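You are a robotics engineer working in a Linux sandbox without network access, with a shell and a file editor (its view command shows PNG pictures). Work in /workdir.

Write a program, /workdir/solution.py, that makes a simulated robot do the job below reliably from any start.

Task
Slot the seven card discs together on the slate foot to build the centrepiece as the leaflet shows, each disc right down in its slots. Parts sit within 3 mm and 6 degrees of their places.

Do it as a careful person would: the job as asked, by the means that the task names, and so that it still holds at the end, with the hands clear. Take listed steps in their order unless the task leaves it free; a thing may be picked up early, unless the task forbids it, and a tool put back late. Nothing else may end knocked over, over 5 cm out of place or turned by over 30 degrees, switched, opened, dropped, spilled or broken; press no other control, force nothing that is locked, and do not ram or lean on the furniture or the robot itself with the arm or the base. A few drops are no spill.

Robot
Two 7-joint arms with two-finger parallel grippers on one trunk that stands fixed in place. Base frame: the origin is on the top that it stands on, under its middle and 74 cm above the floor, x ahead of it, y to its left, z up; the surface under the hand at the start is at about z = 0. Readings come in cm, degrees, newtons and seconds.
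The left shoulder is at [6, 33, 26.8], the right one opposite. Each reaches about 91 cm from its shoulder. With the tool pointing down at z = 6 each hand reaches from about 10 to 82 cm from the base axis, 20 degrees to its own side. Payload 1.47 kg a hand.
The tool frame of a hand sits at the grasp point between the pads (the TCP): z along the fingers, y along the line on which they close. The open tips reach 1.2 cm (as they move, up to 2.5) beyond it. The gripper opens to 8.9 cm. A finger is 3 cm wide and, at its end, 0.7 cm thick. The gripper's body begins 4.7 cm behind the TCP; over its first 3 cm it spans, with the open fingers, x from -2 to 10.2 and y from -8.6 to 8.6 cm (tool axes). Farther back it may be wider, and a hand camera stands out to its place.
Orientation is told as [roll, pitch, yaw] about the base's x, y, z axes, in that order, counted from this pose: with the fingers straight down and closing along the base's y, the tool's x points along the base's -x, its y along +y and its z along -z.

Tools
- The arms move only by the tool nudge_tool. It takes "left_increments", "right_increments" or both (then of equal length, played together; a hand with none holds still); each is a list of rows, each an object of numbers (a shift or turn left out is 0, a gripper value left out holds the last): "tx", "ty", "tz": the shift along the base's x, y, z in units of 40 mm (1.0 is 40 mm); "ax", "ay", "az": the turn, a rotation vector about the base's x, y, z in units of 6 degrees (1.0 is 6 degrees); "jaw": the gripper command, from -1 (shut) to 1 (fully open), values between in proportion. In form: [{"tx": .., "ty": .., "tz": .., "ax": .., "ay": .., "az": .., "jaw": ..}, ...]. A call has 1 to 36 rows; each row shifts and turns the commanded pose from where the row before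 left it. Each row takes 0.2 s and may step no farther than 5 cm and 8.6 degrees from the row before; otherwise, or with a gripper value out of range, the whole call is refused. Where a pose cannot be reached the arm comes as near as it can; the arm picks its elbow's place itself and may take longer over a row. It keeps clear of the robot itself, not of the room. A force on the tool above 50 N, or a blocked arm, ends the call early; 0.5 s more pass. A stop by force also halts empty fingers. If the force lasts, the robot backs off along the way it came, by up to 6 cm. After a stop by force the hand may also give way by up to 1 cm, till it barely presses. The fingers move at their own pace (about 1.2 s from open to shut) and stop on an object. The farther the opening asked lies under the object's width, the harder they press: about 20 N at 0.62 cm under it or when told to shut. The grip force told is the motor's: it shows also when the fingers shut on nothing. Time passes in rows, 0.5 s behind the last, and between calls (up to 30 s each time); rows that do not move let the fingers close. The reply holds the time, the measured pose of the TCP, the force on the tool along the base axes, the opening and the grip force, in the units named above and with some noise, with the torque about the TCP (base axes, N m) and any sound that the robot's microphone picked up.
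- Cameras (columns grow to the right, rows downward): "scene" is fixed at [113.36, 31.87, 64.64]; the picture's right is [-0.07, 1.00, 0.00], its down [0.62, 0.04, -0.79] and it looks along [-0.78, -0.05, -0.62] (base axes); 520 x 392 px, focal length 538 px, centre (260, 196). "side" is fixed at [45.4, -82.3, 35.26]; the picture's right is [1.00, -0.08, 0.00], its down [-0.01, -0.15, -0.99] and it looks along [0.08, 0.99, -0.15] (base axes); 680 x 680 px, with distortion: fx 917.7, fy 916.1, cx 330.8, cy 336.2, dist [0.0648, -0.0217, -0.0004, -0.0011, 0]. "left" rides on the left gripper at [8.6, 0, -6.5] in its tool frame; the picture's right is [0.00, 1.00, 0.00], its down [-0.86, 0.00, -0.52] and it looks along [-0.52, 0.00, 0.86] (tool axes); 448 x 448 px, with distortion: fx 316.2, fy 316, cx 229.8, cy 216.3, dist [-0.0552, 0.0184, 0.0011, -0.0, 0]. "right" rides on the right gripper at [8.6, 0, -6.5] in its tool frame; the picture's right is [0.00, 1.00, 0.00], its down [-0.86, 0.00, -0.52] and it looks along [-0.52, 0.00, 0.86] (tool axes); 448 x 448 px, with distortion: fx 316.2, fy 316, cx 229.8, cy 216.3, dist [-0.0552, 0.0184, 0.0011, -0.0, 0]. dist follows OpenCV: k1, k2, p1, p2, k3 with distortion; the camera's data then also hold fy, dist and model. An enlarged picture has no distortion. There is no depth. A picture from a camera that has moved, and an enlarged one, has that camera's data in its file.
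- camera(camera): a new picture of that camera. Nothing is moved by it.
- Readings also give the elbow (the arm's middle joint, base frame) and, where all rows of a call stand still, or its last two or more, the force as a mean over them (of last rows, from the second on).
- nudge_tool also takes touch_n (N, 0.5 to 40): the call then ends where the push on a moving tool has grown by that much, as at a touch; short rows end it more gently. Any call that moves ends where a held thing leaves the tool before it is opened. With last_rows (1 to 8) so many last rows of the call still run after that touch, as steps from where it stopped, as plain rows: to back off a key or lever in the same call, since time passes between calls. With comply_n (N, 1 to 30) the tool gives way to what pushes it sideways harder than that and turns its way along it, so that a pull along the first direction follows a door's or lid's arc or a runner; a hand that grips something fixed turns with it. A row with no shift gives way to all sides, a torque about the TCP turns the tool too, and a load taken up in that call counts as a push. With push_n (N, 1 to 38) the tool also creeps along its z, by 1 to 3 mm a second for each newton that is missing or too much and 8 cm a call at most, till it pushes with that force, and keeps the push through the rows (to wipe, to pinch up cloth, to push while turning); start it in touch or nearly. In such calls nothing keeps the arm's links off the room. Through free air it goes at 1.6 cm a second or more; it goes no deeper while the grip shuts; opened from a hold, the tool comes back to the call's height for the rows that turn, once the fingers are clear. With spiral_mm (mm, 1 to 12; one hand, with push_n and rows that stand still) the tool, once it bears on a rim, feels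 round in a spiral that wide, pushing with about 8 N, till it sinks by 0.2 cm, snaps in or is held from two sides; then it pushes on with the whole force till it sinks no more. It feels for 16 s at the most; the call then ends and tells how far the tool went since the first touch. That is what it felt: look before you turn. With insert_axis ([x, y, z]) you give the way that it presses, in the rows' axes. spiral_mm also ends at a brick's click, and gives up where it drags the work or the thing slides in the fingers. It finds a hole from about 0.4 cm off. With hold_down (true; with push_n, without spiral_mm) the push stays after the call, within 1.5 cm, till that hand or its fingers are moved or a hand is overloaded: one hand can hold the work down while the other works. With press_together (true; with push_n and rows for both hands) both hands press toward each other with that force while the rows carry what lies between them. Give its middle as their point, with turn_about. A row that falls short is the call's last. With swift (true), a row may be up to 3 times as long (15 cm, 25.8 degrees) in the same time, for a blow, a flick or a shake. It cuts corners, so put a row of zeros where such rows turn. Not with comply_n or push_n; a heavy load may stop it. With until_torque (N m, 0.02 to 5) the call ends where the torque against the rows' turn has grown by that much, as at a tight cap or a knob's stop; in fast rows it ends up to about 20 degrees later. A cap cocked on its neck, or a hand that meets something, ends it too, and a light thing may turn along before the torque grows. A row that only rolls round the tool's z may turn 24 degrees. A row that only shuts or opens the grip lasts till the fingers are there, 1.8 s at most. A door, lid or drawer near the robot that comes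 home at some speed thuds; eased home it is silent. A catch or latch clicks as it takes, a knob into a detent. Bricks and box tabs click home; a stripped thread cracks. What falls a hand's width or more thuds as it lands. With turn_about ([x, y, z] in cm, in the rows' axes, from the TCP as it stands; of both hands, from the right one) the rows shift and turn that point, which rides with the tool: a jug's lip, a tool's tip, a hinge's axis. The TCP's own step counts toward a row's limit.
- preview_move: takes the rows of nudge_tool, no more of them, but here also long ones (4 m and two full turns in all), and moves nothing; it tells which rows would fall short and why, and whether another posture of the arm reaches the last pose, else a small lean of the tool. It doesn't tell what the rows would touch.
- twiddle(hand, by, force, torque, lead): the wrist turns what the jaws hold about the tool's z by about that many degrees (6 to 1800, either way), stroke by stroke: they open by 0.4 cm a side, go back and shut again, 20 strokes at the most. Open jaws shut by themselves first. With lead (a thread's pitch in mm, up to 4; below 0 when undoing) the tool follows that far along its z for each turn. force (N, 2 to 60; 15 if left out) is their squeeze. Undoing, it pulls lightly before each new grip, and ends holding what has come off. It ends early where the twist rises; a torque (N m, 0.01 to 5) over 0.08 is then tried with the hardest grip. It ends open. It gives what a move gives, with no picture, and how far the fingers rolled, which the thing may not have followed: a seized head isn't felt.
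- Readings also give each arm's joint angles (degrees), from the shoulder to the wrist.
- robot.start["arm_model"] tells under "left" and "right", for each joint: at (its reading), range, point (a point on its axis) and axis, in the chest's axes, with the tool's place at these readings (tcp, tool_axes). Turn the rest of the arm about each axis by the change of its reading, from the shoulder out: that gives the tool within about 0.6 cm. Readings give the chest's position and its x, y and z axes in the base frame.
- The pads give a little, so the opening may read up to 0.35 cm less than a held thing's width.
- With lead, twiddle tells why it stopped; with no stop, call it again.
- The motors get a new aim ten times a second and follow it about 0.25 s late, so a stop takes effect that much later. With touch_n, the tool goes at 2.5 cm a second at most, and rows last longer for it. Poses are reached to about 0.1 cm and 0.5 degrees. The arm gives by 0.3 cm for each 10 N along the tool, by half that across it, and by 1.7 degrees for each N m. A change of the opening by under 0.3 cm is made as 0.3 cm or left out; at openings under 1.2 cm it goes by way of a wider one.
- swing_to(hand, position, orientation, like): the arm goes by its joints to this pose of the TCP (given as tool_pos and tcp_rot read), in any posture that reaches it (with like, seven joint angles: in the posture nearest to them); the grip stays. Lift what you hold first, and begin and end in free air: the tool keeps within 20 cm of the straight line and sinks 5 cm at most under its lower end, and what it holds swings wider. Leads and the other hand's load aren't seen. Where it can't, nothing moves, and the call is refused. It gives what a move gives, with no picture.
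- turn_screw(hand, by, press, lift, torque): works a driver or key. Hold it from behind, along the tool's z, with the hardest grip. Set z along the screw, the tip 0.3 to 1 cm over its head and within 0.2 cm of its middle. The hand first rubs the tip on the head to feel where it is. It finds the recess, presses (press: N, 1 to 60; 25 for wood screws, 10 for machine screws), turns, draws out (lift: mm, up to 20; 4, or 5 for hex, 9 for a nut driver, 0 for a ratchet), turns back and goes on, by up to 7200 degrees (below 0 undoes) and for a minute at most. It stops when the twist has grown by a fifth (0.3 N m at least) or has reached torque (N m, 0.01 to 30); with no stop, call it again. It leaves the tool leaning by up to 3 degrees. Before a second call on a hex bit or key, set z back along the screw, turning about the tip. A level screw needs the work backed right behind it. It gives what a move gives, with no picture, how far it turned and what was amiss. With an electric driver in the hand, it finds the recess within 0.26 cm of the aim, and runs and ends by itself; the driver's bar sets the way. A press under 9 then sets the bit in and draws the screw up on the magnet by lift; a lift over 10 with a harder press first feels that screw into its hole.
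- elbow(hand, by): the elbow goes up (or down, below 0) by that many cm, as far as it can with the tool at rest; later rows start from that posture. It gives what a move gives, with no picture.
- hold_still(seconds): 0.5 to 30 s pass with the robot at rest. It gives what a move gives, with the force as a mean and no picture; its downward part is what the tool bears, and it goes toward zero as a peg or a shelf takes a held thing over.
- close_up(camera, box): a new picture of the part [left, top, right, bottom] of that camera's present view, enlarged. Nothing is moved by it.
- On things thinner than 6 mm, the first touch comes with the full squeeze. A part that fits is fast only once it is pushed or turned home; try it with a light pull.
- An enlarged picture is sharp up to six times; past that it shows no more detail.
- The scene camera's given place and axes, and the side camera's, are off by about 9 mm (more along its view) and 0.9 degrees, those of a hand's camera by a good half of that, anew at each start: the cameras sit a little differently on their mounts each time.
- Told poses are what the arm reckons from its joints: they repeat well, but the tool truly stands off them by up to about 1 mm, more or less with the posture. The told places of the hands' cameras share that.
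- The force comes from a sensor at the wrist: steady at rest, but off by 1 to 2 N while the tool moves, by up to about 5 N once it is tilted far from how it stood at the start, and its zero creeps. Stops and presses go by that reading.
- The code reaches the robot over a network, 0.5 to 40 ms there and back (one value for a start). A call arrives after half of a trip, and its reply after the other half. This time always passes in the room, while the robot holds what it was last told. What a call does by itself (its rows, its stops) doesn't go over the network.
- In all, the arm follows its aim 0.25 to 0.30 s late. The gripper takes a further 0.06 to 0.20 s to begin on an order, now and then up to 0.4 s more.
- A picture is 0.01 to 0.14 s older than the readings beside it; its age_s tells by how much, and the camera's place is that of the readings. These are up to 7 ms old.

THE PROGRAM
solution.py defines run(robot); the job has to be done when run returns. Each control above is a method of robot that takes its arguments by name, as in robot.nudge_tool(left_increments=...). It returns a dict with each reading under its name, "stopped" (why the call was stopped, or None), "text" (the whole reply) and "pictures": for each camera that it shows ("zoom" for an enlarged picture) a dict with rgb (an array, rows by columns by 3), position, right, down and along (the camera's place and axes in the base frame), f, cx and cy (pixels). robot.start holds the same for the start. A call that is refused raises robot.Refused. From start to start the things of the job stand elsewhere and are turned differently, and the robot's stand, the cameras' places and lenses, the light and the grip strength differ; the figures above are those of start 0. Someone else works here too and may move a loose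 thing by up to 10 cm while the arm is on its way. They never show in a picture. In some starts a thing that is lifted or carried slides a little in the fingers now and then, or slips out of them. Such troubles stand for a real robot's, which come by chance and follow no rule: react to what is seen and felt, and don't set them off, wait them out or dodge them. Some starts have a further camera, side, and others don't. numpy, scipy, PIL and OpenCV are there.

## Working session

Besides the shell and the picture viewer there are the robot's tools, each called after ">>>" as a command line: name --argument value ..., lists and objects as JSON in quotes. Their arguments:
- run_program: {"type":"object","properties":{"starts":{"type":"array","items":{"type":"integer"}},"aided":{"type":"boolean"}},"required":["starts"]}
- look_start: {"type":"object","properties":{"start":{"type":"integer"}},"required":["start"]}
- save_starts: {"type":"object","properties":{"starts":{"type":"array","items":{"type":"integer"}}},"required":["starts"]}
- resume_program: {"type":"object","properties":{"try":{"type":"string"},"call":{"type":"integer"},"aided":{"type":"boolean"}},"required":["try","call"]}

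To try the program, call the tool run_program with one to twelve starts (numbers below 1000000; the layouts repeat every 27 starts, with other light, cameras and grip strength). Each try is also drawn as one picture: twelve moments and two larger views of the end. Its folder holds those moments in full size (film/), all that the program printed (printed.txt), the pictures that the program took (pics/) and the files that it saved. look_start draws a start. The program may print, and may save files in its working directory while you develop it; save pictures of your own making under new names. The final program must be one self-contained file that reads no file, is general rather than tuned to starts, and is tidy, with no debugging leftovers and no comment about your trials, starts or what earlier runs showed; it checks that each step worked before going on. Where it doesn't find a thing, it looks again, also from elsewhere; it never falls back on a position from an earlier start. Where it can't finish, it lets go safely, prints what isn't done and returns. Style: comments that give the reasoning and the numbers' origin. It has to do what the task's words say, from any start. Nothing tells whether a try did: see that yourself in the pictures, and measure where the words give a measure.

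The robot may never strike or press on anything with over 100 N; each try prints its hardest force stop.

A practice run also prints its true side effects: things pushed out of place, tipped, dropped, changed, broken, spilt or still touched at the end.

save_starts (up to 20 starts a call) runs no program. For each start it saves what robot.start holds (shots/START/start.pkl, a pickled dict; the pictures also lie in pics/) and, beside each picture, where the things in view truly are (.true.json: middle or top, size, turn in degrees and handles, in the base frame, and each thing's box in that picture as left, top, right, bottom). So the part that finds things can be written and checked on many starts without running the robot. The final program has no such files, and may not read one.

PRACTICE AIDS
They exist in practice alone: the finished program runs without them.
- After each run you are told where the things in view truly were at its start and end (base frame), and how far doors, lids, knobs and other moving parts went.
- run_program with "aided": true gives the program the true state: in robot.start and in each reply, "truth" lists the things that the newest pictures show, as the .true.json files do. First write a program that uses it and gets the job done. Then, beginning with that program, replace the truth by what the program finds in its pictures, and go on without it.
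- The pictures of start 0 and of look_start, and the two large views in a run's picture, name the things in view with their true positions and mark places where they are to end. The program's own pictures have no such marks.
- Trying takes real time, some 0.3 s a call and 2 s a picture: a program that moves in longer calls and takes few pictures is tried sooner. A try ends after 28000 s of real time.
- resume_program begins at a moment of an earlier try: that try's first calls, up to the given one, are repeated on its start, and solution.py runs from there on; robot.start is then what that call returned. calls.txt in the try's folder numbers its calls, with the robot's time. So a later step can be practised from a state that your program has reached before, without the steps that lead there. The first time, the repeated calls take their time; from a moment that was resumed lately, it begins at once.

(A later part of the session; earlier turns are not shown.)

```bash
cd /workdir && cat src/c_arm.py src/d_fit.py
```

```text
# ---------------------------------------------------------------- the arms' geometry

def balls(a, b, radius, count):
    """Spheres (x, y, z, radius) strung from a to b."""
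    return [(*p, radius) for p in np.linspace(a, b, count)]


# Points on the seven joint axes and the TCP, from the shoulder, with all joints at zero
# (robot.start["arm_model"] turned back to zero).  Joints 1, 3, 5, 7 then turn about z and
# the others about y; the left arm is the right one's mirror image.
JOINTS = np.array([[0, 0, 0], [0, 0, 0], [0, 0, 29.3], [5.25, 0, 29.3],
                   [-2.5, 0, 63.55], [-2.5, 0, 63.55], [-10.1, 0, 73.25]])
TCP_AT_ZERO = pose(-10.1, 0, 88.24, yaw=180)
# Spheres that cover the column and links 1 to 6 in that posture, sized from side views.
LINK_BALLS = [balls((0, 0, -24), (0, 0, -11), 5.0, 4),
              balls((0, 0, -6), (0, 0, 0), 5.2, 2),
              balls((0, 6, 0), (0, 6, 7), 5.2, 2) + balls((0, 4, 13), (0, 0, 19), 4.8, 2),
              balls((0, 0, 23), (5.25, 0, 29.3), 5.0, 2),
              balls((5.25, -6, 29.3), (1, -5.5, 37), 4.8, 3) + balls((-2.5, -2, 44), (-2.5, 0, 50), 4.5, 2),
              balls((-2.5, 0, 54), (-2.5, 5, 63.5), 4.3, 3),
              balls((-2.5, 0, 63.5), (-10.1, 0, 63.5), 4.5, 2) + [(-10.1, 0, 69, 4.3)]]
# The same in the tool's frame: gripper body, camera and its stalk, and the box opposite.
PALM_BALLS = (balls((0, -2, -9), (0, 2, -9), 3.8, 2) + [(0, 0, -14, 4.5)]
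              + [(9.7, 0, -7.6, 2.3), (6, 0, -10.5, 1.5), (-4.7, 0, -11, 2.5)])
LOAD_BALL = (0, 0, 3.0, 4.2)      # the fingers and a disc, even one that has slid down by 1
# The trunk between the arms, in the base frame: socket, bracket and the mast leaning back.
TRUNK_BALLS = np.array([(0, 0, 3, 5), (0, 0, 8, 4.5), (5.3, 0, 11.3, 2.8), (-5, 0, 12, 4.5)]
                       + balls((-1, 0, 14), (-16, 0, 80), 2.5, 14))
FULL_OPENING = 8.9


def tip_reach(opening):
    """How far the fingertips lie beyond the TCP: on their 5.5 cm links they go from 1.2 (open) to 2.5."""
    return 1.2 + math.sqrt(5.5 ** 2 - (3.55 - (FULL_OPENING - opening) / 2) ** 2) - 4.2


def hand_balls(opening):
    """Spheres that cover a hand closely, for work between the discs: tips, pads, finger roots, links and palm."""
    tip, pad = tip_reach(opening), opening / 2
    finger = [(x, pad + radius, tip - back, radius)
              for radius, backs, count in ((0.4, (0.4, 1.0), 5), (0.85, (1.9, 2.8), 3), (1.4, (4.4,), 2))
              for back in backs for x in np.linspace(-1, 1, count) * max(1.55 - radius, 0.5)]
    finger += balls((0, pad + 2.4, tip - 6.1), (0, 3.5, -9), 2.0, 3)[:2]
    return np.array(finger + [(x, -y, z, radius) for x, y, z, radius in finger] + PALM_BALLS)


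def turn(axis, degrees):
    """Rotation matrices about x, y or z (axis 0, 1, 2) for an array of angles."""
    K = np.cross(np.eye(3), np.eye(3)[axis])
    a = np.radians(degrees)[..., None, None]
    return np.eye(3) + np.sin(a) * K + (1 - np.cos(a)) * (K @ K)


class Arm:
    """Forward and inverse kinematics of one arm, for many postures at once."""

    def __init__(self, model, chest):
        self.low, self.high = np.array(model["range"]).T
        self.shoulder = np.add(chest, model["point"][0])
        self.mirror = np.sign(model["axis"][0][2])
        self.signs = np.where(np.arange(7) % 2, 1.0, self.mirror)
        self.cover(FULL_OPENING)

    def cover(self, opening):
        """Lay out the spheres for this opening; the last one takes in the fingers and a disc in them."""
        knuckle = opening / 2 + 2.6
        links = LINK_BALLS + [PALM_BALLS + balls((0, -knuckle, -4.7), (0, knuckle, -4.7), 2.2, 2) + [LOAD_BALL]]
        self.link = np.array([i for i, link in enumerate(links) for _ in link])
        self.local = np.array([(x, y * self.mirror, z, 1) for link in links for x, y, z, _ in link])
        self.radii = np.array([ball[3] for link in links for ball in link])

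    def frames(self, q):
        """Poses of the column, links 1 to 6 and the tool: (postures, 8, 4, 4)."""
        q = np.atleast_2d(q) * self.signs
        T = np.tile(pose(*self.shoulder), (len(q), 8, 1, 1))
        for i in range(7):
            step = np.tile(np.eye(4), (len(q), 1, 1))
            step[:, :3, :3] = turn(1 if i % 2 else 2, q[:, i])
            step[:, :3, 3] = JOINTS[i] - step[:, :3, :3] @ JOINTS[i]
            T[:, i + 1] = T[:, i] @ step
        T[:, 7] = T[:, 7] @ TCP_AT_ZERO
        return T

    def tool(self, q):
        return self.frames(q)[0, 7]

    def centres(self, q):
        """Where the covering spheres are: (postures, spheres, 3)."""
        return np.einsum("nsij,sj->nsi", self.frames(q)[:, self.link, :3], self.local)

    def postures(self, T):
        """All postures that put the tool at T, with joint 7 as the free parameter."""
        q7 = np.arange(-170.0, 170.0, 0.5)
        R6 = (T @ inv(TCP_AT_ZERO))[:3, :3] @ turn(2, -q7)
        wrist = T[:3, 3] - self.shoulder - R6 @ (TCP_AT_ZERO[:3, 3] - JOINTS[4])
        upper, fore = JOINTS[3], JOINTS[4] - JOINTS[3]
        with np.errstate(invalid="ignore"):
            # The wrist's distance from the shoulder fixes the elbow's bend.
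            cos = (np.sum(wrist ** 2, 1) - upper @ upper - fore @ fore) / (2 * math.hypot(*upper) * math.hypot(*fore))
            q4 = np.degrees(np.arccos(cos) + math.atan2(upper[0], upper[2]) - math.atan2(fore[0], fore[2]))
            # The line from shoulder to wrist, seen from link 4 and from link 6, gives joints 5 and 6.
            v = turn(1, -q4) @ upper + fore
            w = np.einsum("nji,nj->ni", R6, wrist)
            bend = np.degrees(np.arcsin(-w[:, 1] / v[:, 0]))
        found = []
        for q5 in (bend, wrap(180 - bend)):
            q6 = wrap(np.degrees(np.arctan2(np.cos(np.radians(q5)) * v[:, 0], v[:, 2]) - np.arctan2(w[:, 0], w[:, 2])))
            R3 = R6 @ turn(1, -q6) @ turn(2, -q5) @ turn(1, -q4)
            for s in (1, -1):
                q1 = np.degrees(np.arctan2(s * R3[:, 1, 2], s * R3[:, 0, 2]))
                q2 = s * np.degrees(np.arccos(np.clip(R3[:, 2, 2], -1, 1)))
                q3 = np.degrees(np.arctan2(s * R3[:, 2, 1], -s * R3[:, 2, 0]))
                found.append(np.c_[q1, q2, q3, q4, q5, q6, q7] * self.signs)
        q = np.vstack(found)
        return q[np.all((q > self.low + 3) & (q < self.high - 3), axis=1)]

    def strain(self, q):
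        """How awkward postures are: twisted out of the upright plane, stretched, or near a joint's stop."""
        twisted = np.abs(q[:, 2]) / 15 + np.abs(wrap(q[:, 4], 180)) / 15 + 3 * (np.abs(q[:, 4]) > 90)
        stretched = np.maximum(50 - q[:, 3], 0) ** 2 / 150
        cramped = np.sum(np.maximum(30 - np.minimum(q - self.low, self.high - q), 0) ** 2, 1) / 150
        return twisted + stretched + cramped + np.maximum(np.abs(q[:, 6]) - 90, 0) ** 2 / 1000


# ---------------------------------------------------------------- fitting shapes to pictures

class View:
    """A picture, freed of lens distortion, with its camera (x right, y down, z along the view)."""

    def __init__(self, picture):
        self.f, self.centre = picture["f"], np.array([picture["cx"], picture["cy"]])
        self.rgb = np.ascontiguousarray(picture["rgb"], np.uint8)
        if "dist" in picture:
            lens = [np.array([[self.f, 0, self.centre[0] - 0.5], [0, fy, self.centre[1] - 0.5], [0, 0, 1]])
                    for fy in (picture["fy"], self.f)]
            self.rgb = cv2.undistort(self.rgb, lens[0], np.array(picture["dist"], float), None, lens[1])
        self.size = np.array(self.rgb.shape[1::-1])
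        self.camera = np.eye(4)
        self.camera[:3, :3] = Rotation.from_matrix(np.c_[picture["right"], picture["down"], picture["along"]]).as_matrix()
        self.camera[:3, 3] = picture["position"]
        self.in_front = []          # (plate, pose) of things that only hide others, like the fingers
        # The square root evens out edges in shadow and in light.
        self.smooth = cv2.GaussianBlur(16 * np.sqrt(self.rgb.astype(np.float32) + 12), (0, 0), 0.9)
        self.slopes = [cv2.Sobel(self.smooth, cv2.CV_32F, dx, 1 - dx, scale=1 / 8) for dx in (1, 0)]
        self.steepness = np.sqrt(np.sum(self.slopes[0] ** 2 + self.slopes[1] ** 2, 2)) + 1e-6
        self.grain = max(0.4, float(np.median(self.steepness)))     # most pixels lie on no edge

    def project(self, points):
        q = carry(inv(self.camera), points)
        return self.centre - 0.5 + self.f * q[..., :2] / np.maximum(q[..., 2:], 1e-3)

    def rays(self, pixels):
        return unit(np.c_[(pixels + 0.5 - self.centre) / self.f, np.ones(len(pixels))] @ self.camera[:3, :3].T)

    def inside(self, pixels, margin=3):
        return np.all((pixels >= margin) & (pixels < self.size - 1 - margin), axis=-1)

    def shadow(self, points):
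        """The mask of the pixels that a convex body with these corners covers."""
        mask = np.zeros(self.rgb.shape[:2], np.uint8)
        points = points[carry(inv(self.camera), points)[:, 2] > 1]
        if len(points):
            cv2.fillConvexPoly(mask, cv2.convexHull(np.rint(self.project(points)).astype(np.int32)), 1)
        return mask

    def blank(self, spheres):
        """Note which pixels are open: those off the border that show no finger and none of the robot's spheres."""
        self.open = np.pad(np.ones(self.size[::-1] - 2, np.uint8), 1)
        depths = carry(inv(self.camera), spheres[:, :3])[:, 2]
        for pixel, depth, radius in zip(self.project(spheres[:, :3]), depths, spheres[:, 3]):
            if depth > radius + 1:
                cv2.circle(self.open, np.rint(pixel).astype(int), round(self.f * radius / depth), 0, -1)
        for plate, T in self.in_front:
            self.open &= 1 - self.shadow(carry(T, plate.points))

    def pixels_per_cm(self, point):
        return self.f / np.linalg.norm(point - self.camera[:3, 3])

    def edges(self, plate, T, others=()):
        """Points of a plate's edges that show here (plate's frame), and their normals in the picture."""
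        eye = self.camera[:3, 3]
        index = np.flatnonzero(plate.showing(carry(inv(T), eye)))
        index = index[self.inside(self.project(carry(T, plate.points[index])))]
        for other, where in [(plate, T), *others, *self.in_front]:
            index = index[~other.hides(carry(inv(where), eye), carry(inv(where) @ T, plate.points[index]))]
        points = plate.points[index]
        along = self.project(carry(T, points + 0.01 * plate.directions[index])) - self.project(carry(T, points))
        # An edge that points at the camera shrinks to nothing and has no normal.
        long_enough = np.linalg.norm(along, axis=1) > 0.002 * self.pixels_per_cm(T[:3, 3])
        return points[long_enough], unit(along[long_enough])[:, ::-1] * [1, -1]

    def certainty(self, steepness):
        """0 for a change of colour that grain could make, rising to 1 for a clear edge."""
        return np.clip((steepness - 1.6 * self.grain) / (2 + 2 * self.grain), 0, 1)

    def nearest_edge(self, pixels, normals, reach):
        """Distance along each normal to the likeliest edge, and that edge's certainty."""
        if not len(pixels):
            return np.zeros(0), np.zeros(0)
        grid = (pixels[:, None, None] + np.arange(-reach - 2, reach + 3)[:, None, None] * normals[:, None, None]
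                + np.arange(-1, 2)[:, None] * (normals[:, ::-1] * [1, -1])[:, None, None]).astype(np.float32)
        colours = cv2.remap(self.smooth, grid.reshape(len(pixels), -1, 2), None, cv2.INTER_LINEAR,
                            borderMode=cv2.BORDER_REPLICATE).reshape(*grid.shape[:3], 3).mean(2)
        g = np.linalg.norm(colours[:, 2:] - colours[:, :-2], axis=2) / 2
        before, here, after = g[:, :-2], g[:, 1:-1], g[:, 2:]
        offsets = np.arange(-reach, reach + 1) + 0.5 * (before - after) / np.minimum(before - 2 * here + after, -1e-6)
        weight = np.where((here >= before) & (here > after), self.certainty(here), 0)
        best = np.argmax(weight * np.exp(-1.5 * np.minimum(np.abs(offsets) / reach, 3) ** 2), axis=1)
        rows = np.arange(len(pixels))
        return np.where(weight[rows, best] > 0, offsets[rows, best], 0), weight[rows, best]

    def edge_maps(self, tolerance):
        """For eight directions, how much of such an edge lies within so many pixels."""
        size = 2 * int(tolerance / 2) + 1
        maps = []
        for a in np.arange(8) * math.pi / 8:
            g = np.linalg.norm(self.slopes[0] * math.cos(a) + self.slopes[1] * math.sin(a), axis=2)
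            g = cv2.dilate(cv2.blur(self.certainty(g) * (g / self.steepness) ** 8, (3, 3)), np.ones((size, size)))
            maps.append(cv2.GaussianBlur(g, (0, 0), max(0.5, tolerance / 2)))
        return np.array(maps)


class Fit:
    """Lays a model on pictures.

    layout(x) gives the model as a list of (plate, pose) for parameters x that are within about
    `spread` of zero.  `others` only hide parts of it.  cameras(x), if given, moves the views too.
    """

    def __init__(self, views, layout, spread, others=(), cameras=None):
        self.views, self.layout, self.others, self.cameras = views, layout, list(others), cameras
        self.spread = np.array(spread, float)
        self.x = np.zeros(len(spread))

    def parts(self, x):
        if self.cameras:
            for view, camera in zip(self.views, self.cameras(x)):
                view.camera = camera
        return self.layout(x)

    def linearise(self):
        """The model's edge points in all views, and how their pixels move with the parameters."""
        parts = self.parts(self.x)
        groups = [(k, i, *view.edges(plate, T, parts[:i] + parts[i + 1:] + self.others))
                  for k, view in enumerate(self.views) for i, (plate, T) in enumerate(parts)]

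        def pixels(x):
            poses = [T for _, T in self.parts(x)]
            return np.vstack([self.views[k].project(carry(poses[i], points)) for k, i, points, _ in groups])

        moved = np.stack([pixels(self.x + d) for d in np.diag(self.spread / 1000)], axis=-1)
        self.pixels = pixels(self.x)
        self.slope = (moved - self.pixels[..., None]) * 1000
        self.normals = np.vstack([g[3] for g in groups])
        self.view_of, self.part_of = (np.concatenate([np.full(len(g[2]), g[j]) for g in groups]) for j in (0, 1))
        self.across = np.einsum("ni,nij->nj", self.normals, self.slope)

    def search(self, share=1.0, beam=12):
        """Try the whole range of the parameters, coarse to fine, keeping the best few at each scale."""
        self.linearise()
        if len(self.pixels) < 10:
            return self
        some = slice(None, None, 1 + len(self.pixels) // 400)
        pixels, slope, view_of = self.pixels[some], self.slope[some] * share, self.view_of[some]
        direction = np.rint(np.arctan2(*self.normals[some].T[::-1]) * 8 / math.pi).astype(int) % 8
        # Step along the combinations of parameters that move the edges independently, each by a like number of pixels.
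        _, gain, axes = np.linalg.svd(self.across * share / math.sqrt(len(self.across)), full_matrices=False)
        gain, reach = np.maximum(gain, 1e-6), np.abs(axes).sum(1)
        step = 1.5
        while np.prod(2 * np.rint(gain * reach / step) + 1) > 30000:
            step *= 2
        tries, counts = np.zeros((1, len(self.x))), np.rint(gain * reach / step)
        while step > 1:
            around = np.array(list(itertools.product(*(np.arange(-c, c + 1) for c in counts)))) * step / gain @ axes
            tries = np.unique((tries[:, None] + around).reshape(-1, len(self.x)).round(6), axis=0)
            tries = tries[np.abs(tries).max(1) <= max(1.15, np.abs(tries).max(1).min())]
            score = np.zeros(len(tries))
            for k, view in enumerate(self.views):
                own, maps = view_of == k, view.edge_maps(1.3 * step)
                for rows in np.array_split(np.arange(len(tries)), 1 + len(tries) // 2000):
                    at = np.clip(pixels[own] + np.moveaxis(slope[own] @ tries[rows].T, -1, 0) + 0.5, 0, view.size - 1).astype(int)
                    score[rows] += maps[direction[own], at[..., 1], at[..., 0]].sum(1)
            tries = tries[np.argsort(-score)[:beam]]
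            step /= 2
            counts = np.minimum(np.rint(gain * reach / step), 1)
        self.x = self.x + tries[0] * share * self.spread
        return self

    def match(self, reach):
        self.linearise()
        self.offsets, self.weights = np.zeros((2, len(self.pixels)))
        for k, view in enumerate(self.views):
            own = self.view_of == k
            self.offsets[own], self.weights[own] = view.nearest_edge(self.pixels[own], self.normals[own], reach)
        self.hits = (self.weights > 0.1) & (np.abs(self.offsets) < 1.3)

    def refine(self, reaches=(5, 4, 3, 2, 2)):
        """Robust least squares on the distances to the nearest edges."""
        for reach in reaches:
            self.match(reach)
            step = np.zeros(len(self.x))
            for _ in range(6):
                # Far misses belong to other edges and count for little.
                w = self.weights / (1 + ((self.across @ step - self.offsets) / (reach / 2.5)) ** 2) ** 2
                normal = (self.across.T * w) @ self.across + np.eye(len(step))
                step = np.linalg.solve(normal, (self.across.T * w) @ self.offsets - self.x / self.spread)
            self.x = self.x + step * self.spread
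        self.match(2)
        return self

    def support(self, part=None, view=None):
        """The share of the showing edge points that lie on an edge of the picture."""
        own = (self.part_of == part if part is not None else True) & (self.view_of == view if view is not None else True)
        own = np.broadcast_to(own, self.weights.shape)
        return np.sum(self.hits & own) / max(own.sum(), 20)

    def least_support(self):
        return min(self.support(view=k) for k in range(len(self.views)))

    def tally(self):
        """Edge points that are in the pictures, less those that are not: it tells one outline from another."""
        return 2 * self.hits.sum() - len(self.hits)
```

```bash
cd /workdir && cat src/e_plan.py src/f_body.py
```

```text
# ---------------------------------------------------------------- ways through free air

def room(poses, spheres, solids):
    """The least gap to the table and the solids of spheres that ride through the poses."""
    centres = np.array([carry(T, spheres[:, :3]) for T in poses])
    return np.min(np.minimum(centres[..., 2], distance(centres, solids)) - spheres[:, 3])


def circles(spheres):
    """Points round the outlines of spheres as seen from above."""
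    spheres = np.reshape(spheres, (-1, 1, 4))
    return np.reshape(spheres[..., :2] + spheres[..., 3:] * ring(1, 12)[:, ::2], (-1, 2))


def hull(points):
    return points[ConvexHull(points).vertices]


# A hand swings to `far`, comes straight down to `near` and goes on to `work`.
Stroke = namedtuple("Stroke", "cost work near far at_work at_far", defaults=[np.inf] + 5 * [None])


class Planner:
    """Picks postures for one arm, and ways between them, that keep clear of all that is known."""

    def __init__(self, arm, solids, spheres, area, floor, comfort):
        self.arm, self.solids, self.spheres, self.area, self.floor = arm, solids, spheres, area, floor
        self.comfort = comfort      # a swing that passes closer than this to anything costs more
        self.top = corners(solids)[:, 2].max() if solids else 0.0

    def clearance(self, q, at_work=False):
        """Each posture's least gap to the table, the things, the other arm, the trunk and itself.

        A hand at work is left to a closer check against the table and the things.
        """
        arm = self.arm
        centres = arm.centres(q)
        own = (arm.link >= 2) & ~(at_work & (np.arange(len(arm.link)) == len(arm.link) - 1))
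        points, radii = centres[:, own], arm.radii[own]
        gaps = points[..., 2] - self.floor * (arm.link[own] >= 4)
        low = points[..., 2] - radii < self.top + 6
        gaps[low] = np.minimum(gaps[low], distance(points[low], self.solids))
        gaps[:, at_work & (arm.link[own] == 7)] = np.inf
        apart = cdist(points.reshape(-1, 3), self.spheres[:, :3]) - self.spheres[:, 3]
        gaps = np.minimum(gaps, apart.min(1).reshape(gaps.shape))
        far, near = arm.link >= 5, arm.link <= 2
        folded = np.linalg.norm(centres[:, far, None] - centres[:, None, near], axis=3) - arm.radii[near]
        return np.minimum((gaps - radii).min(1), (folded.min(2) - arm.radii[far]).min(1))

    def overhang(self, q):
        """How far each posture sticks out of the area that is known to be free of walls."""
        outside = (self.arm.centres(q)[..., :2] @ self.area[:, :2].T + self.area[:, 2]).max(2)
        return np.maximum((outside + self.arm.radii).max(1), 0)

    def risk(self, q, at_work=False):
        # The robot stops of its own accord where these spheres come within 1 to 2 cm of its other parts.
        gap = self.clearance(q, at_work)
        tight = np.maximum(5 - gap, 0) ** 2 / 2 + 20 * np.maximum(2.2 - gap, 0)
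        return np.where(gap > 0.8, tight + self.overhang(q) ** 2 / 2, np.inf)

    def posture(self, T, near=None, at_work=False):
        """The cost of the best posture for a pose of the tool, and that posture."""
        q = self.arm.postures(T)
        if not len(q):
            return np.inf, None
        cost = self.arm.strain(q)
        if near is not None:
            cost = cost + np.abs(q - near).max(1) / 8
        # The least strained ones, and a sample of the rest in case those run into something.
        order = np.argsort(cost)
        some = np.r_[order[:4], order[4::1 + len(q) // 60]]
        cost = cost[some] + self.risk(q[some], at_work)
        return cost.min(), q[some[np.argmin(cost)]]

    def stroke(self, work, opening, solids, standoff=0.0):
        """The way down to a pose among the solids; its last stretch, `standoff` long, runs along the fingers."""
        near, hand = work @ pose(z=-standoff), hand_balls(opening)
        path = [work, work @ pose(z=-standoff / 2)] + [pose(z=rise) @ near for rise in (0, 1.5, 3, 5, 7, 10, 13)]
        # The parts' places are known to about a millimetre.
        gap = room(path, hand, solids)
        if gap < 0.12:
            return Stroke()
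        far = self.above(near)
        cost, at_work = self.posture(work, at_work=True)
        more, at_far = self.posture(far, near=at_work) if cost < np.inf else (np.inf, None)
        return Stroke(cost + more + 30 * max(0.5 - gap, 0), work, near, far, at_work, at_far)

    def above(self, T):
        """The lowest pose over T from which a hand with a disc can swing away."""
        hand = np.array([*PALM_BALLS, LOAD_BALL])
        return next(far for far in (pose(z=rise) @ T for rise in itertools.count(3)) if room([far], hand, self.solids) > 2.8)

    def swing_cost(self, a, b, margin):
        """The cost of turning all joints evenly from a to b."""
        travel = np.abs(b - a).max()
        q = np.linspace(a, b, 3 + int(travel / 3))
        tool = self.arm.frames(q)[:, 7, :3, 3]
        # swing_to itself refuses to bow out by 20 cm or to sag by 5.
        bow = np.linalg.norm(tool - np.linspace(tool[0], tool[-1], len(q)), axis=1).max()
        if bow > 15 or tool[:, 2].min() < min(tool[0, 2], tool[-1, 2]) - 3.5:
            return np.inf
        gap = self.clearance(q)
        if gap.min() < margin:
            return np.inf
        return 1 + travel / 60 + np.sum(np.maximum(self.comfort - gap, 0) ** 2 + self.overhang(q) ** 2) / 10

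    def stops(self, start, goal, shuffle):
        """Postures that a way may lead through: higher up, and more or less far out from the column."""
        found, column = [], self.arm.shoulder[:2]
        for q, rise, pull in itertools.product((start, goal), (8, 20, 35), (0, 1)):
            T = self.arm.tool(q)
            out = T[:2, 3] - column
            found.append(self.posture(pose(*pull * (36 * unit(out) - out), rise) @ T, near=q)[1])
        found = [q for q in found if q is not None]
        ends = [start, goal] + found
        for _ in range(12 + shuffle):
            a, b = (ends[i] for i in RANDOM.integers(len(ends), size=2))
            found.append(a + (b - a) * RANDOM.uniform(0.3, 0.7) + RANDOM.normal(0, shuffle / 4, 7))
        return [q for q in found if np.all((q > self.arm.low + 3) & (q < self.arm.high - 3))]

    def way(self, start, goal, refused=()):
        """The postures to swing through, by a cheapest-first search that tests swings only when it must."""
        margin = min(2.0, self.clearance(np.array([start, goal])).min() - 0.3)
        for shuffle in (0, 40, 100):
            nodes = [start, goal] + self.stops(start, goal, shuffle)
            queue, reached = [(0.0, 0.0, True, [0])], set()
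            while queue:
                _, cost, tested, path = heapq.heappop(queue)
                here = nodes[path[-1]]
                if path[-1] in reached or (len(path) == 2 and any(np.allclose(here, q, atol=2) for q in refused)):
                    continue
                still = 0 if path[-1] == 1 else 1 + np.abs(goal - here).max() / 60
                if not tested:
                    cost += self.swing_cost(nodes[path[-2]], here, margin)
                    if cost < np.inf:
                        heapq.heappush(queue, (cost + still, cost, True, path))
                elif path[-1] == 1:
                    return [nodes[i] for i in path[1:]]
                else:
                    reached.add(path[-1])
                    for i in set(range(len(nodes))) - reached:
                        least = (2 - (i == 1)) + (np.abs(nodes[i] - here).max() + np.abs(goal - nodes[i]).max()) / 60
                        heapq.heappush(queue, (cost + least, cost, False, path + [i]))
        raise NoWay("no clear way for the arm")


# ---------------------------------------------------------------- moving and looking

GAP = 1.8                       # the jaws' opening round a disc's faces: room for 7 mm of error each side
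RIM_GAP = 2 * RADIUS + 0.7      # and round its rim: little more, for the tips go forward as the jaws shut
# One finger as the hand's camera sees it (tool y, and z from its tip), a little too large; it hides things.
FINGER = Plate([(-0.05, 0.1), (-0.05, -7), (3.8, -7), (2.4, -3.4), (1.6, -3.2), (1.6, -1.1), (0.8, -1.1), (0.8, 0.1)],
               3.4, 2.0)


def other(hand):
    return HANDS[hand == HANDS[0]]


def fingers(tool, opening):
    return [(FINGER, tool @ pose(y=side * opening / 2, z=tip_reach(opening), yaw=side * 90)) for side in (-1, 1)]


class Hold:
    """A disc in a hand; `place` is its pose in the tool's frame."""

    def __init__(self, hand, disc, place):
        self.hand, self.disc, self.place = hand, disc, place
        self.by_rim = bool(abs(place[1, 1]) < 0.5)
        self.width, self.opening = (2 * RADIUS, RIM_GAP) if self.by_rim else (THICK, GAP)

    def spin(self):
        """Of a disc held by its faces: the turn about the tool's y from the fingers' direction to its top."""
        return math.degrees(math.atan2(self.place[0, 2], self.place[2, 2]))

    def squared(self):
        """The hold once the pads have pushed the disc to their middle and, if they meet its faces, flat."""
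        x, _, z = self.place[:3, 3]
        if self.by_rim:
            return Hold(self.hand, self.disc, pose(y=-self.place[1, 3]) @ self.place)
        return Hold(self.hand, self.disc, pose(x, 0, z, spin=self.spin()))


class Body:
    """The robot: its readings, its moves and its cameras."""

    def __init__(self, robot, things):
        self.robot, self.things, self.readings = robot, things, dict(robot.start)
        self.arms = {hand: Arm(robot.start["arm_model"][hand], robot.start["chest position"]) for hand in HANDS}
        self.lenses = {name: View(picture) for name, picture in robot.start["pictures"].items()}
        self.mounts = {hand: inv(self.tool(hand)) @ self.lenses[hand].camera for hand in HANDS}
        self.camera_errors = {}     # from a hand camera's told pose to its true one, once measured
        self.table_tints = {}       # for each camera, the table's tint in each whole picture
        self.floor = 0.0            # the hands stay above this while a thing's place is unknown
        self.load = None            # the hold on the disc that is being carried
        self.exits = {}             # for a hand that is down among the things, the pose to draw back to
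        arms = np.vstack([self.spheres(hand) for hand in HANDS])
        # No wall stands where the arms are, nor where their shoulders turn.
        self.free = hull(circles(np.vstack([arms, *((*arm.shoulder, 13) for arm in self.arms.values())])))
        cameras = [(*lens.camera[:3, 3], 4) for lens in self.lenses.values()]
        self.fixtures = np.vstack([TRUNK_BALLS, *(ball for ball in cameras if cdist([ball[:3]], arms[:, :3]).min() > 13)])

    def call(self, control, **arguments):
        """Use a control; every reply is checked for a disc that is no longer in the fingers."""
        reply = getattr(self.robot, control)(**arguments)
        self.readings.update(reply)
        if self.load and not self.grips(self.load):
            load, self.load = self.load, None
            raise Astray(load.disc, (self.tool(load.hand) @ load.place)[:3, 3], "has slipped out of the fingers")
        return reply

    def tool(self, hand):
        T = pose(*self.readings[hand + "_tool_pos"])
        T[:3, :3] = Rotation.from_euler("xyz", self.readings[hand + "_tcp_rot"], degrees=True).as_matrix()
        return T @ DOWN

    def joints(self, hand):
        return np.array(self.readings[hand + "_joint angles"], float)

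    def opening(self, hand):
        return self.readings[hand + "_gripper_width"]

    def spheres(self, hand, last_link=7):
        arm = self.arms[hand]
        return np.c_[arm.centres(self.joints(hand))[0], arm.radii][arm.link <= last_link]

    def known(self):
        return [thing for thing in self.things if thing.T is not None]

    def solids(self, without=None):
        return [solid for thing in self.known() for solid in thing.solids(without=without)]

    def plates(self, without=None):
        return [plate for thing in self.known() for plate in thing.plates(without)]

    # The jaws

    def jaws(self, hand, opening):
        self.call("nudge_tool", **{hand + "_increments": [{"jaw": 2 * opening / FULL_OPENING - 1}]})
        self.arms[hand].cover(max(opening, GAP))

    def grips(self, hold):
        """Whether the fingers press on something of the disc's size."""
        least, most = (hold.width - 0.35, hold.width + 0.2) if hold.by_rim else (THICK / 2, 2 * THICK)
        return least < self.opening(hold.hand) < most and self.readings[hold.hand + "_grip_force"] > 2

    def pinch(self, hold):
        """Shut the jaws on a disc; edge to edge they are only asked for their least step, 0.3, under its width."""
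        self.jaws(hold.hand, hold.width - 0.3 if hold.by_rim else 0)
        if not self.grips(hold):
            self.call("hold_still", seconds=0.5)        # the gripper now and then begins late
        if not self.grips(hold):
            print("   pinch", self.opening(hold.hand), self.readings[hold.hand + "_grip_force"])  #D
            self.jaws(hold.hand, hold.opening)
            raise Trouble(f"the fingers did not close on the {hold.disc.colour} disc")

    def let_go(self):
        load, self.load = self.load, None
        self.jaws(load.hand, load.opening)
        return load

    # Straight moves, close to the work

    def move(self, hand, T, step=2.5, rest=0, **options):
        """Go straight to T; returns why the move was stopped, if it was."""
        here = self.tool(hand)
        shift, turning = T[:3, 3] - here[:3, 3], rotvec(T @ inv(here))
        count = max(1, math.ceil(np.linalg.norm(shift) / step), math.ceil(np.linalg.norm(turning) / 6))
        row = dict(zip(("tx", "ty", "tz", "ax", "ay", "az"), (np.r_[shift / 4, turning / 6] / count).tolist()))
        rows = [row] * count + [{"tx": 0.0}] * rest
        return self.call("nudge_tool", **{hand + "_increments": rows}, **options)["stopped"]

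    def lift(self, hand, rise, **options):
        return self.move(hand, pose(z=rise) @ self.tool(hand), **options)

    def settle(self, hand, T, point):
        """Bring a point of the tool to where it is at T, as closely as the joints' friction lets it."""
        for _ in range(4):
            here = self.tool(hand)
            miss = carry(T, point) - carry(here, point)
            askew = np.linalg.norm(rotvec(T @ inv(here))) > 0.4
            if np.linalg.norm(miss[:2]) < 0.05 and abs(miss[2]) < 0.12 and not askew:
                break
            # A joint that comes unstuck overshoots, so a small miss is only made up in part.
            self.move(hand, T if askew or np.linalg.norm(miss) > 0.2 else pose(*0.6 * miss) @ here, rest=2)
        return np.linalg.norm(carry(T, point) - carry(self.tool(hand), point))

    def reach(self, hand, T, point):
        """Go to T with a light touch, where nothing should be in the way."""
        if self.move(hand, T, touch_n=5):
            raise Trouble(f"the {hand} hand touched something on its way")
        if self.settle(hand, T, point) > 0.25:
            raise NoWay(f"the {hand} arm falls short")

    def withdraw(self):
        """Draw back any hand that is down among the things."""
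        for hand, far in list(self.exits.items()):
            self.move(hand, far)
            del self.exits[hand]

    # Swings, through free air

    def planner(self, hand, alone=False):
        """alone: as if the other arm, apart from its column, had already made room."""
        # Nor does a wall stand where a hand is meant to work, or where the leaflet's reader would sit.
        spots = [(*carry(thing.T, (0, -80, 0)), 20) if isinstance(thing, Leaflet) else (*where[:3, 3], 14)
                 for thing in self.known() for where, _ in thing.solids()]
        area = ConvexHull(np.vstack([self.free, circles(spots)])).equations
        spheres = np.vstack([self.fixtures, self.spheres(other(hand), 1 if alone else 7)])
        # A disc is carried low, so that it would not fall far; an empty hand keeps farther off.
        return Planner(self.arms[hand], self.solids(), spheres, area, self.floor, 3 if self.load else 5)

    def swing(self, hand, goal):
        """Go to a posture by a clear way; the way is planned anew wherever the arm did otherwise."""
        arm, refused, way = self.arms[hand], [], []
        for _ in range(14):
            way = way or self.planner(hand).way(self.joints(hand), goal, refused)
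            q = way.pop(0)
            T = arm.tool(q)
            orientation = Rotation.from_matrix((T @ DOWN)[:3, :3]).as_euler("xyz", degrees=True)
            try:
                stopped = self.call("swing_to", hand=hand, position=T[:3, 3].tolist(),
                                    orientation=orientation.tolist(), like=q.tolist())["stopped"]
            except self.robot.Refused:
                refused, way = refused + [q], []
                if sum(np.array_equal(q, goal) for q in refused) > 2:
                    break
                continue
            if stopped:
                raise Bump(f"the {hand} arm was stopped on its way: {stopped}")
            if not way:
                return
            if np.abs(self.joints(hand) - q).max() > 8:
                way = []
        raise NoWay(f"the {hand} arm found no way")

    def make_room(self, hand, postures):
        """Move the other arm aside if it is close to any of these postures."""
        idle, arm = self.arms[other(hand)], self.arms[hand]
        used, radii = arm.centres(postures).reshape(-1, 3), np.tile(arm.radii, len(postures))
        movable = idle.link >= 2

        def crowding(q):
            gaps = (cdist(idle.centres(q)[0, movable], used) - radii).min(1) - idle.radii[movable]
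            wanted = np.where(idle.link[movable] > 2, 10, 5)
            return np.max(np.maximum(wanted - gaps, 0) ** 2 / 2 + 20 * np.maximum(2.5 - gaps, 0))

        now = self.joints(other(hand))
        if crowding(now) < 3:
            return
        # Resting postures, with the hand high and pointing down.  While the upper arm stands about upright,
        # joints 1 and 3 can turn against each other, which swings the shoulder's bulge out of the way.
        rests = np.array([(idle.mirror * bearing - twisted, back, twisted, 85 - back, 0, 95, 0)
                          for bearing in range(-105, 106, 15) for back in (-5, -20) for twisted in range(-90, 91, 30)], float)
        rests = rests[np.all((rests > idle.low + 10) & (rests < idle.high - 10), axis=1)]
        costs = (self.planner(other(hand)).risk(rests) + [crowding(q) for q in rests]
                 + np.abs(rests[:, 2]) / 45 + np.abs(rests - now)[:, :6].max(1) / 60)
        if costs.min() < crowding(now):
            self.swing(other(hand), rests[np.argmin(costs)])

    def go(self, hand, posture, then=()):
        """Swing to a posture, with room for the postures that are to follow it."""
        self.make_room(hand, np.vstack([np.linspace(self.joints(hand), posture, 6), *then]))
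        self.swing(hand, posture)

    def begin(self, hand, stroke, then=()):
        """Swing to the top of a stroke."""
        if stroke.cost == np.inf:
            raise NoWay(f"the {hand} hand cannot work there")
        self.go(hand, stroke.at_far, [stroke.at_work, *then])
        self.exits[hand] = stroke.far

    def visit(self, choices, near=None):
        """Go to the handiest of several (penalty, hand, pose); returns that hand."""
        planners, options = {hand: self.planner(hand, alone=True) for hand in HANDS}, []
        for penalty, hand, T in sorted(choices, key=lambda choice: choice[0]):
            if len(options) >= 3 and penalty > options[2][0]:
                break
            cost, q = planners[hand].posture(T, self.joints(hand) if near is None else near)
            if cost < np.inf:
                options = sorted(options + [(penalty + cost, hand, q)], key=lambda option: option[0])
        for _, hand, q in options[:3]:
            try:
                self.go(hand, q)
                return hand
            except NoWay:
                pass
        raise NoWay("no hand can get to a place to look from")

    # Pictures

    def look(self, camera, points=None, still=False):
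        """A picture of the present view, enlarged to just take in these points."""
        lens, box = self.lenses[camera], None
        if camera in HANDS:
            if not still:
                self.call("hold_still", seconds=0.5)        # the arm trails its aim, the picture the readings
            lens.camera = self.tool(camera) @ self.mounts[camera]
        if points is not None:
            pixels = lens.project(points)
            low, high = np.clip([pixels.min(0) - 10, pixels.max(0) + 10], 0, lens.size)
            if np.all(high - low > 20) and np.all(high - low < 0.9 * lens.size):
                box = [*np.floor(low).astype(int).tolist(), *np.ceil(high).astype(int).tolist()]
        if box:
            view = View(self.call("close_up", camera=camera, box=box)["pictures"]["zoom"])
        else:
            view = View(self.call("camera", camera=camera)["pictures"][camera])
        if camera in HANDS:
            view.camera = view.camera @ self.camera_errors.get(camera, np.eye(4))
            view.in_front = fingers(self.tool(camera), self.opening(camera))
        standing = [self.spheres(hand, 4 if hand == camera else 7) for hand in HANDS]
        view.blank(np.vstack([TRUNK_BALLS, *standing]))
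        # Colours are judged against the table's, which only whole pictures show enough of.
        seen = self.table_tints.setdefault(camera, [])
        if not box:
            seen.append(table_tint(view))
        view.balance = np.median(seen or [table_tint(view)], 0)
        if not box:
            self.free = hull(np.vstack([self.free, table_spots(view)]))
        return view
```

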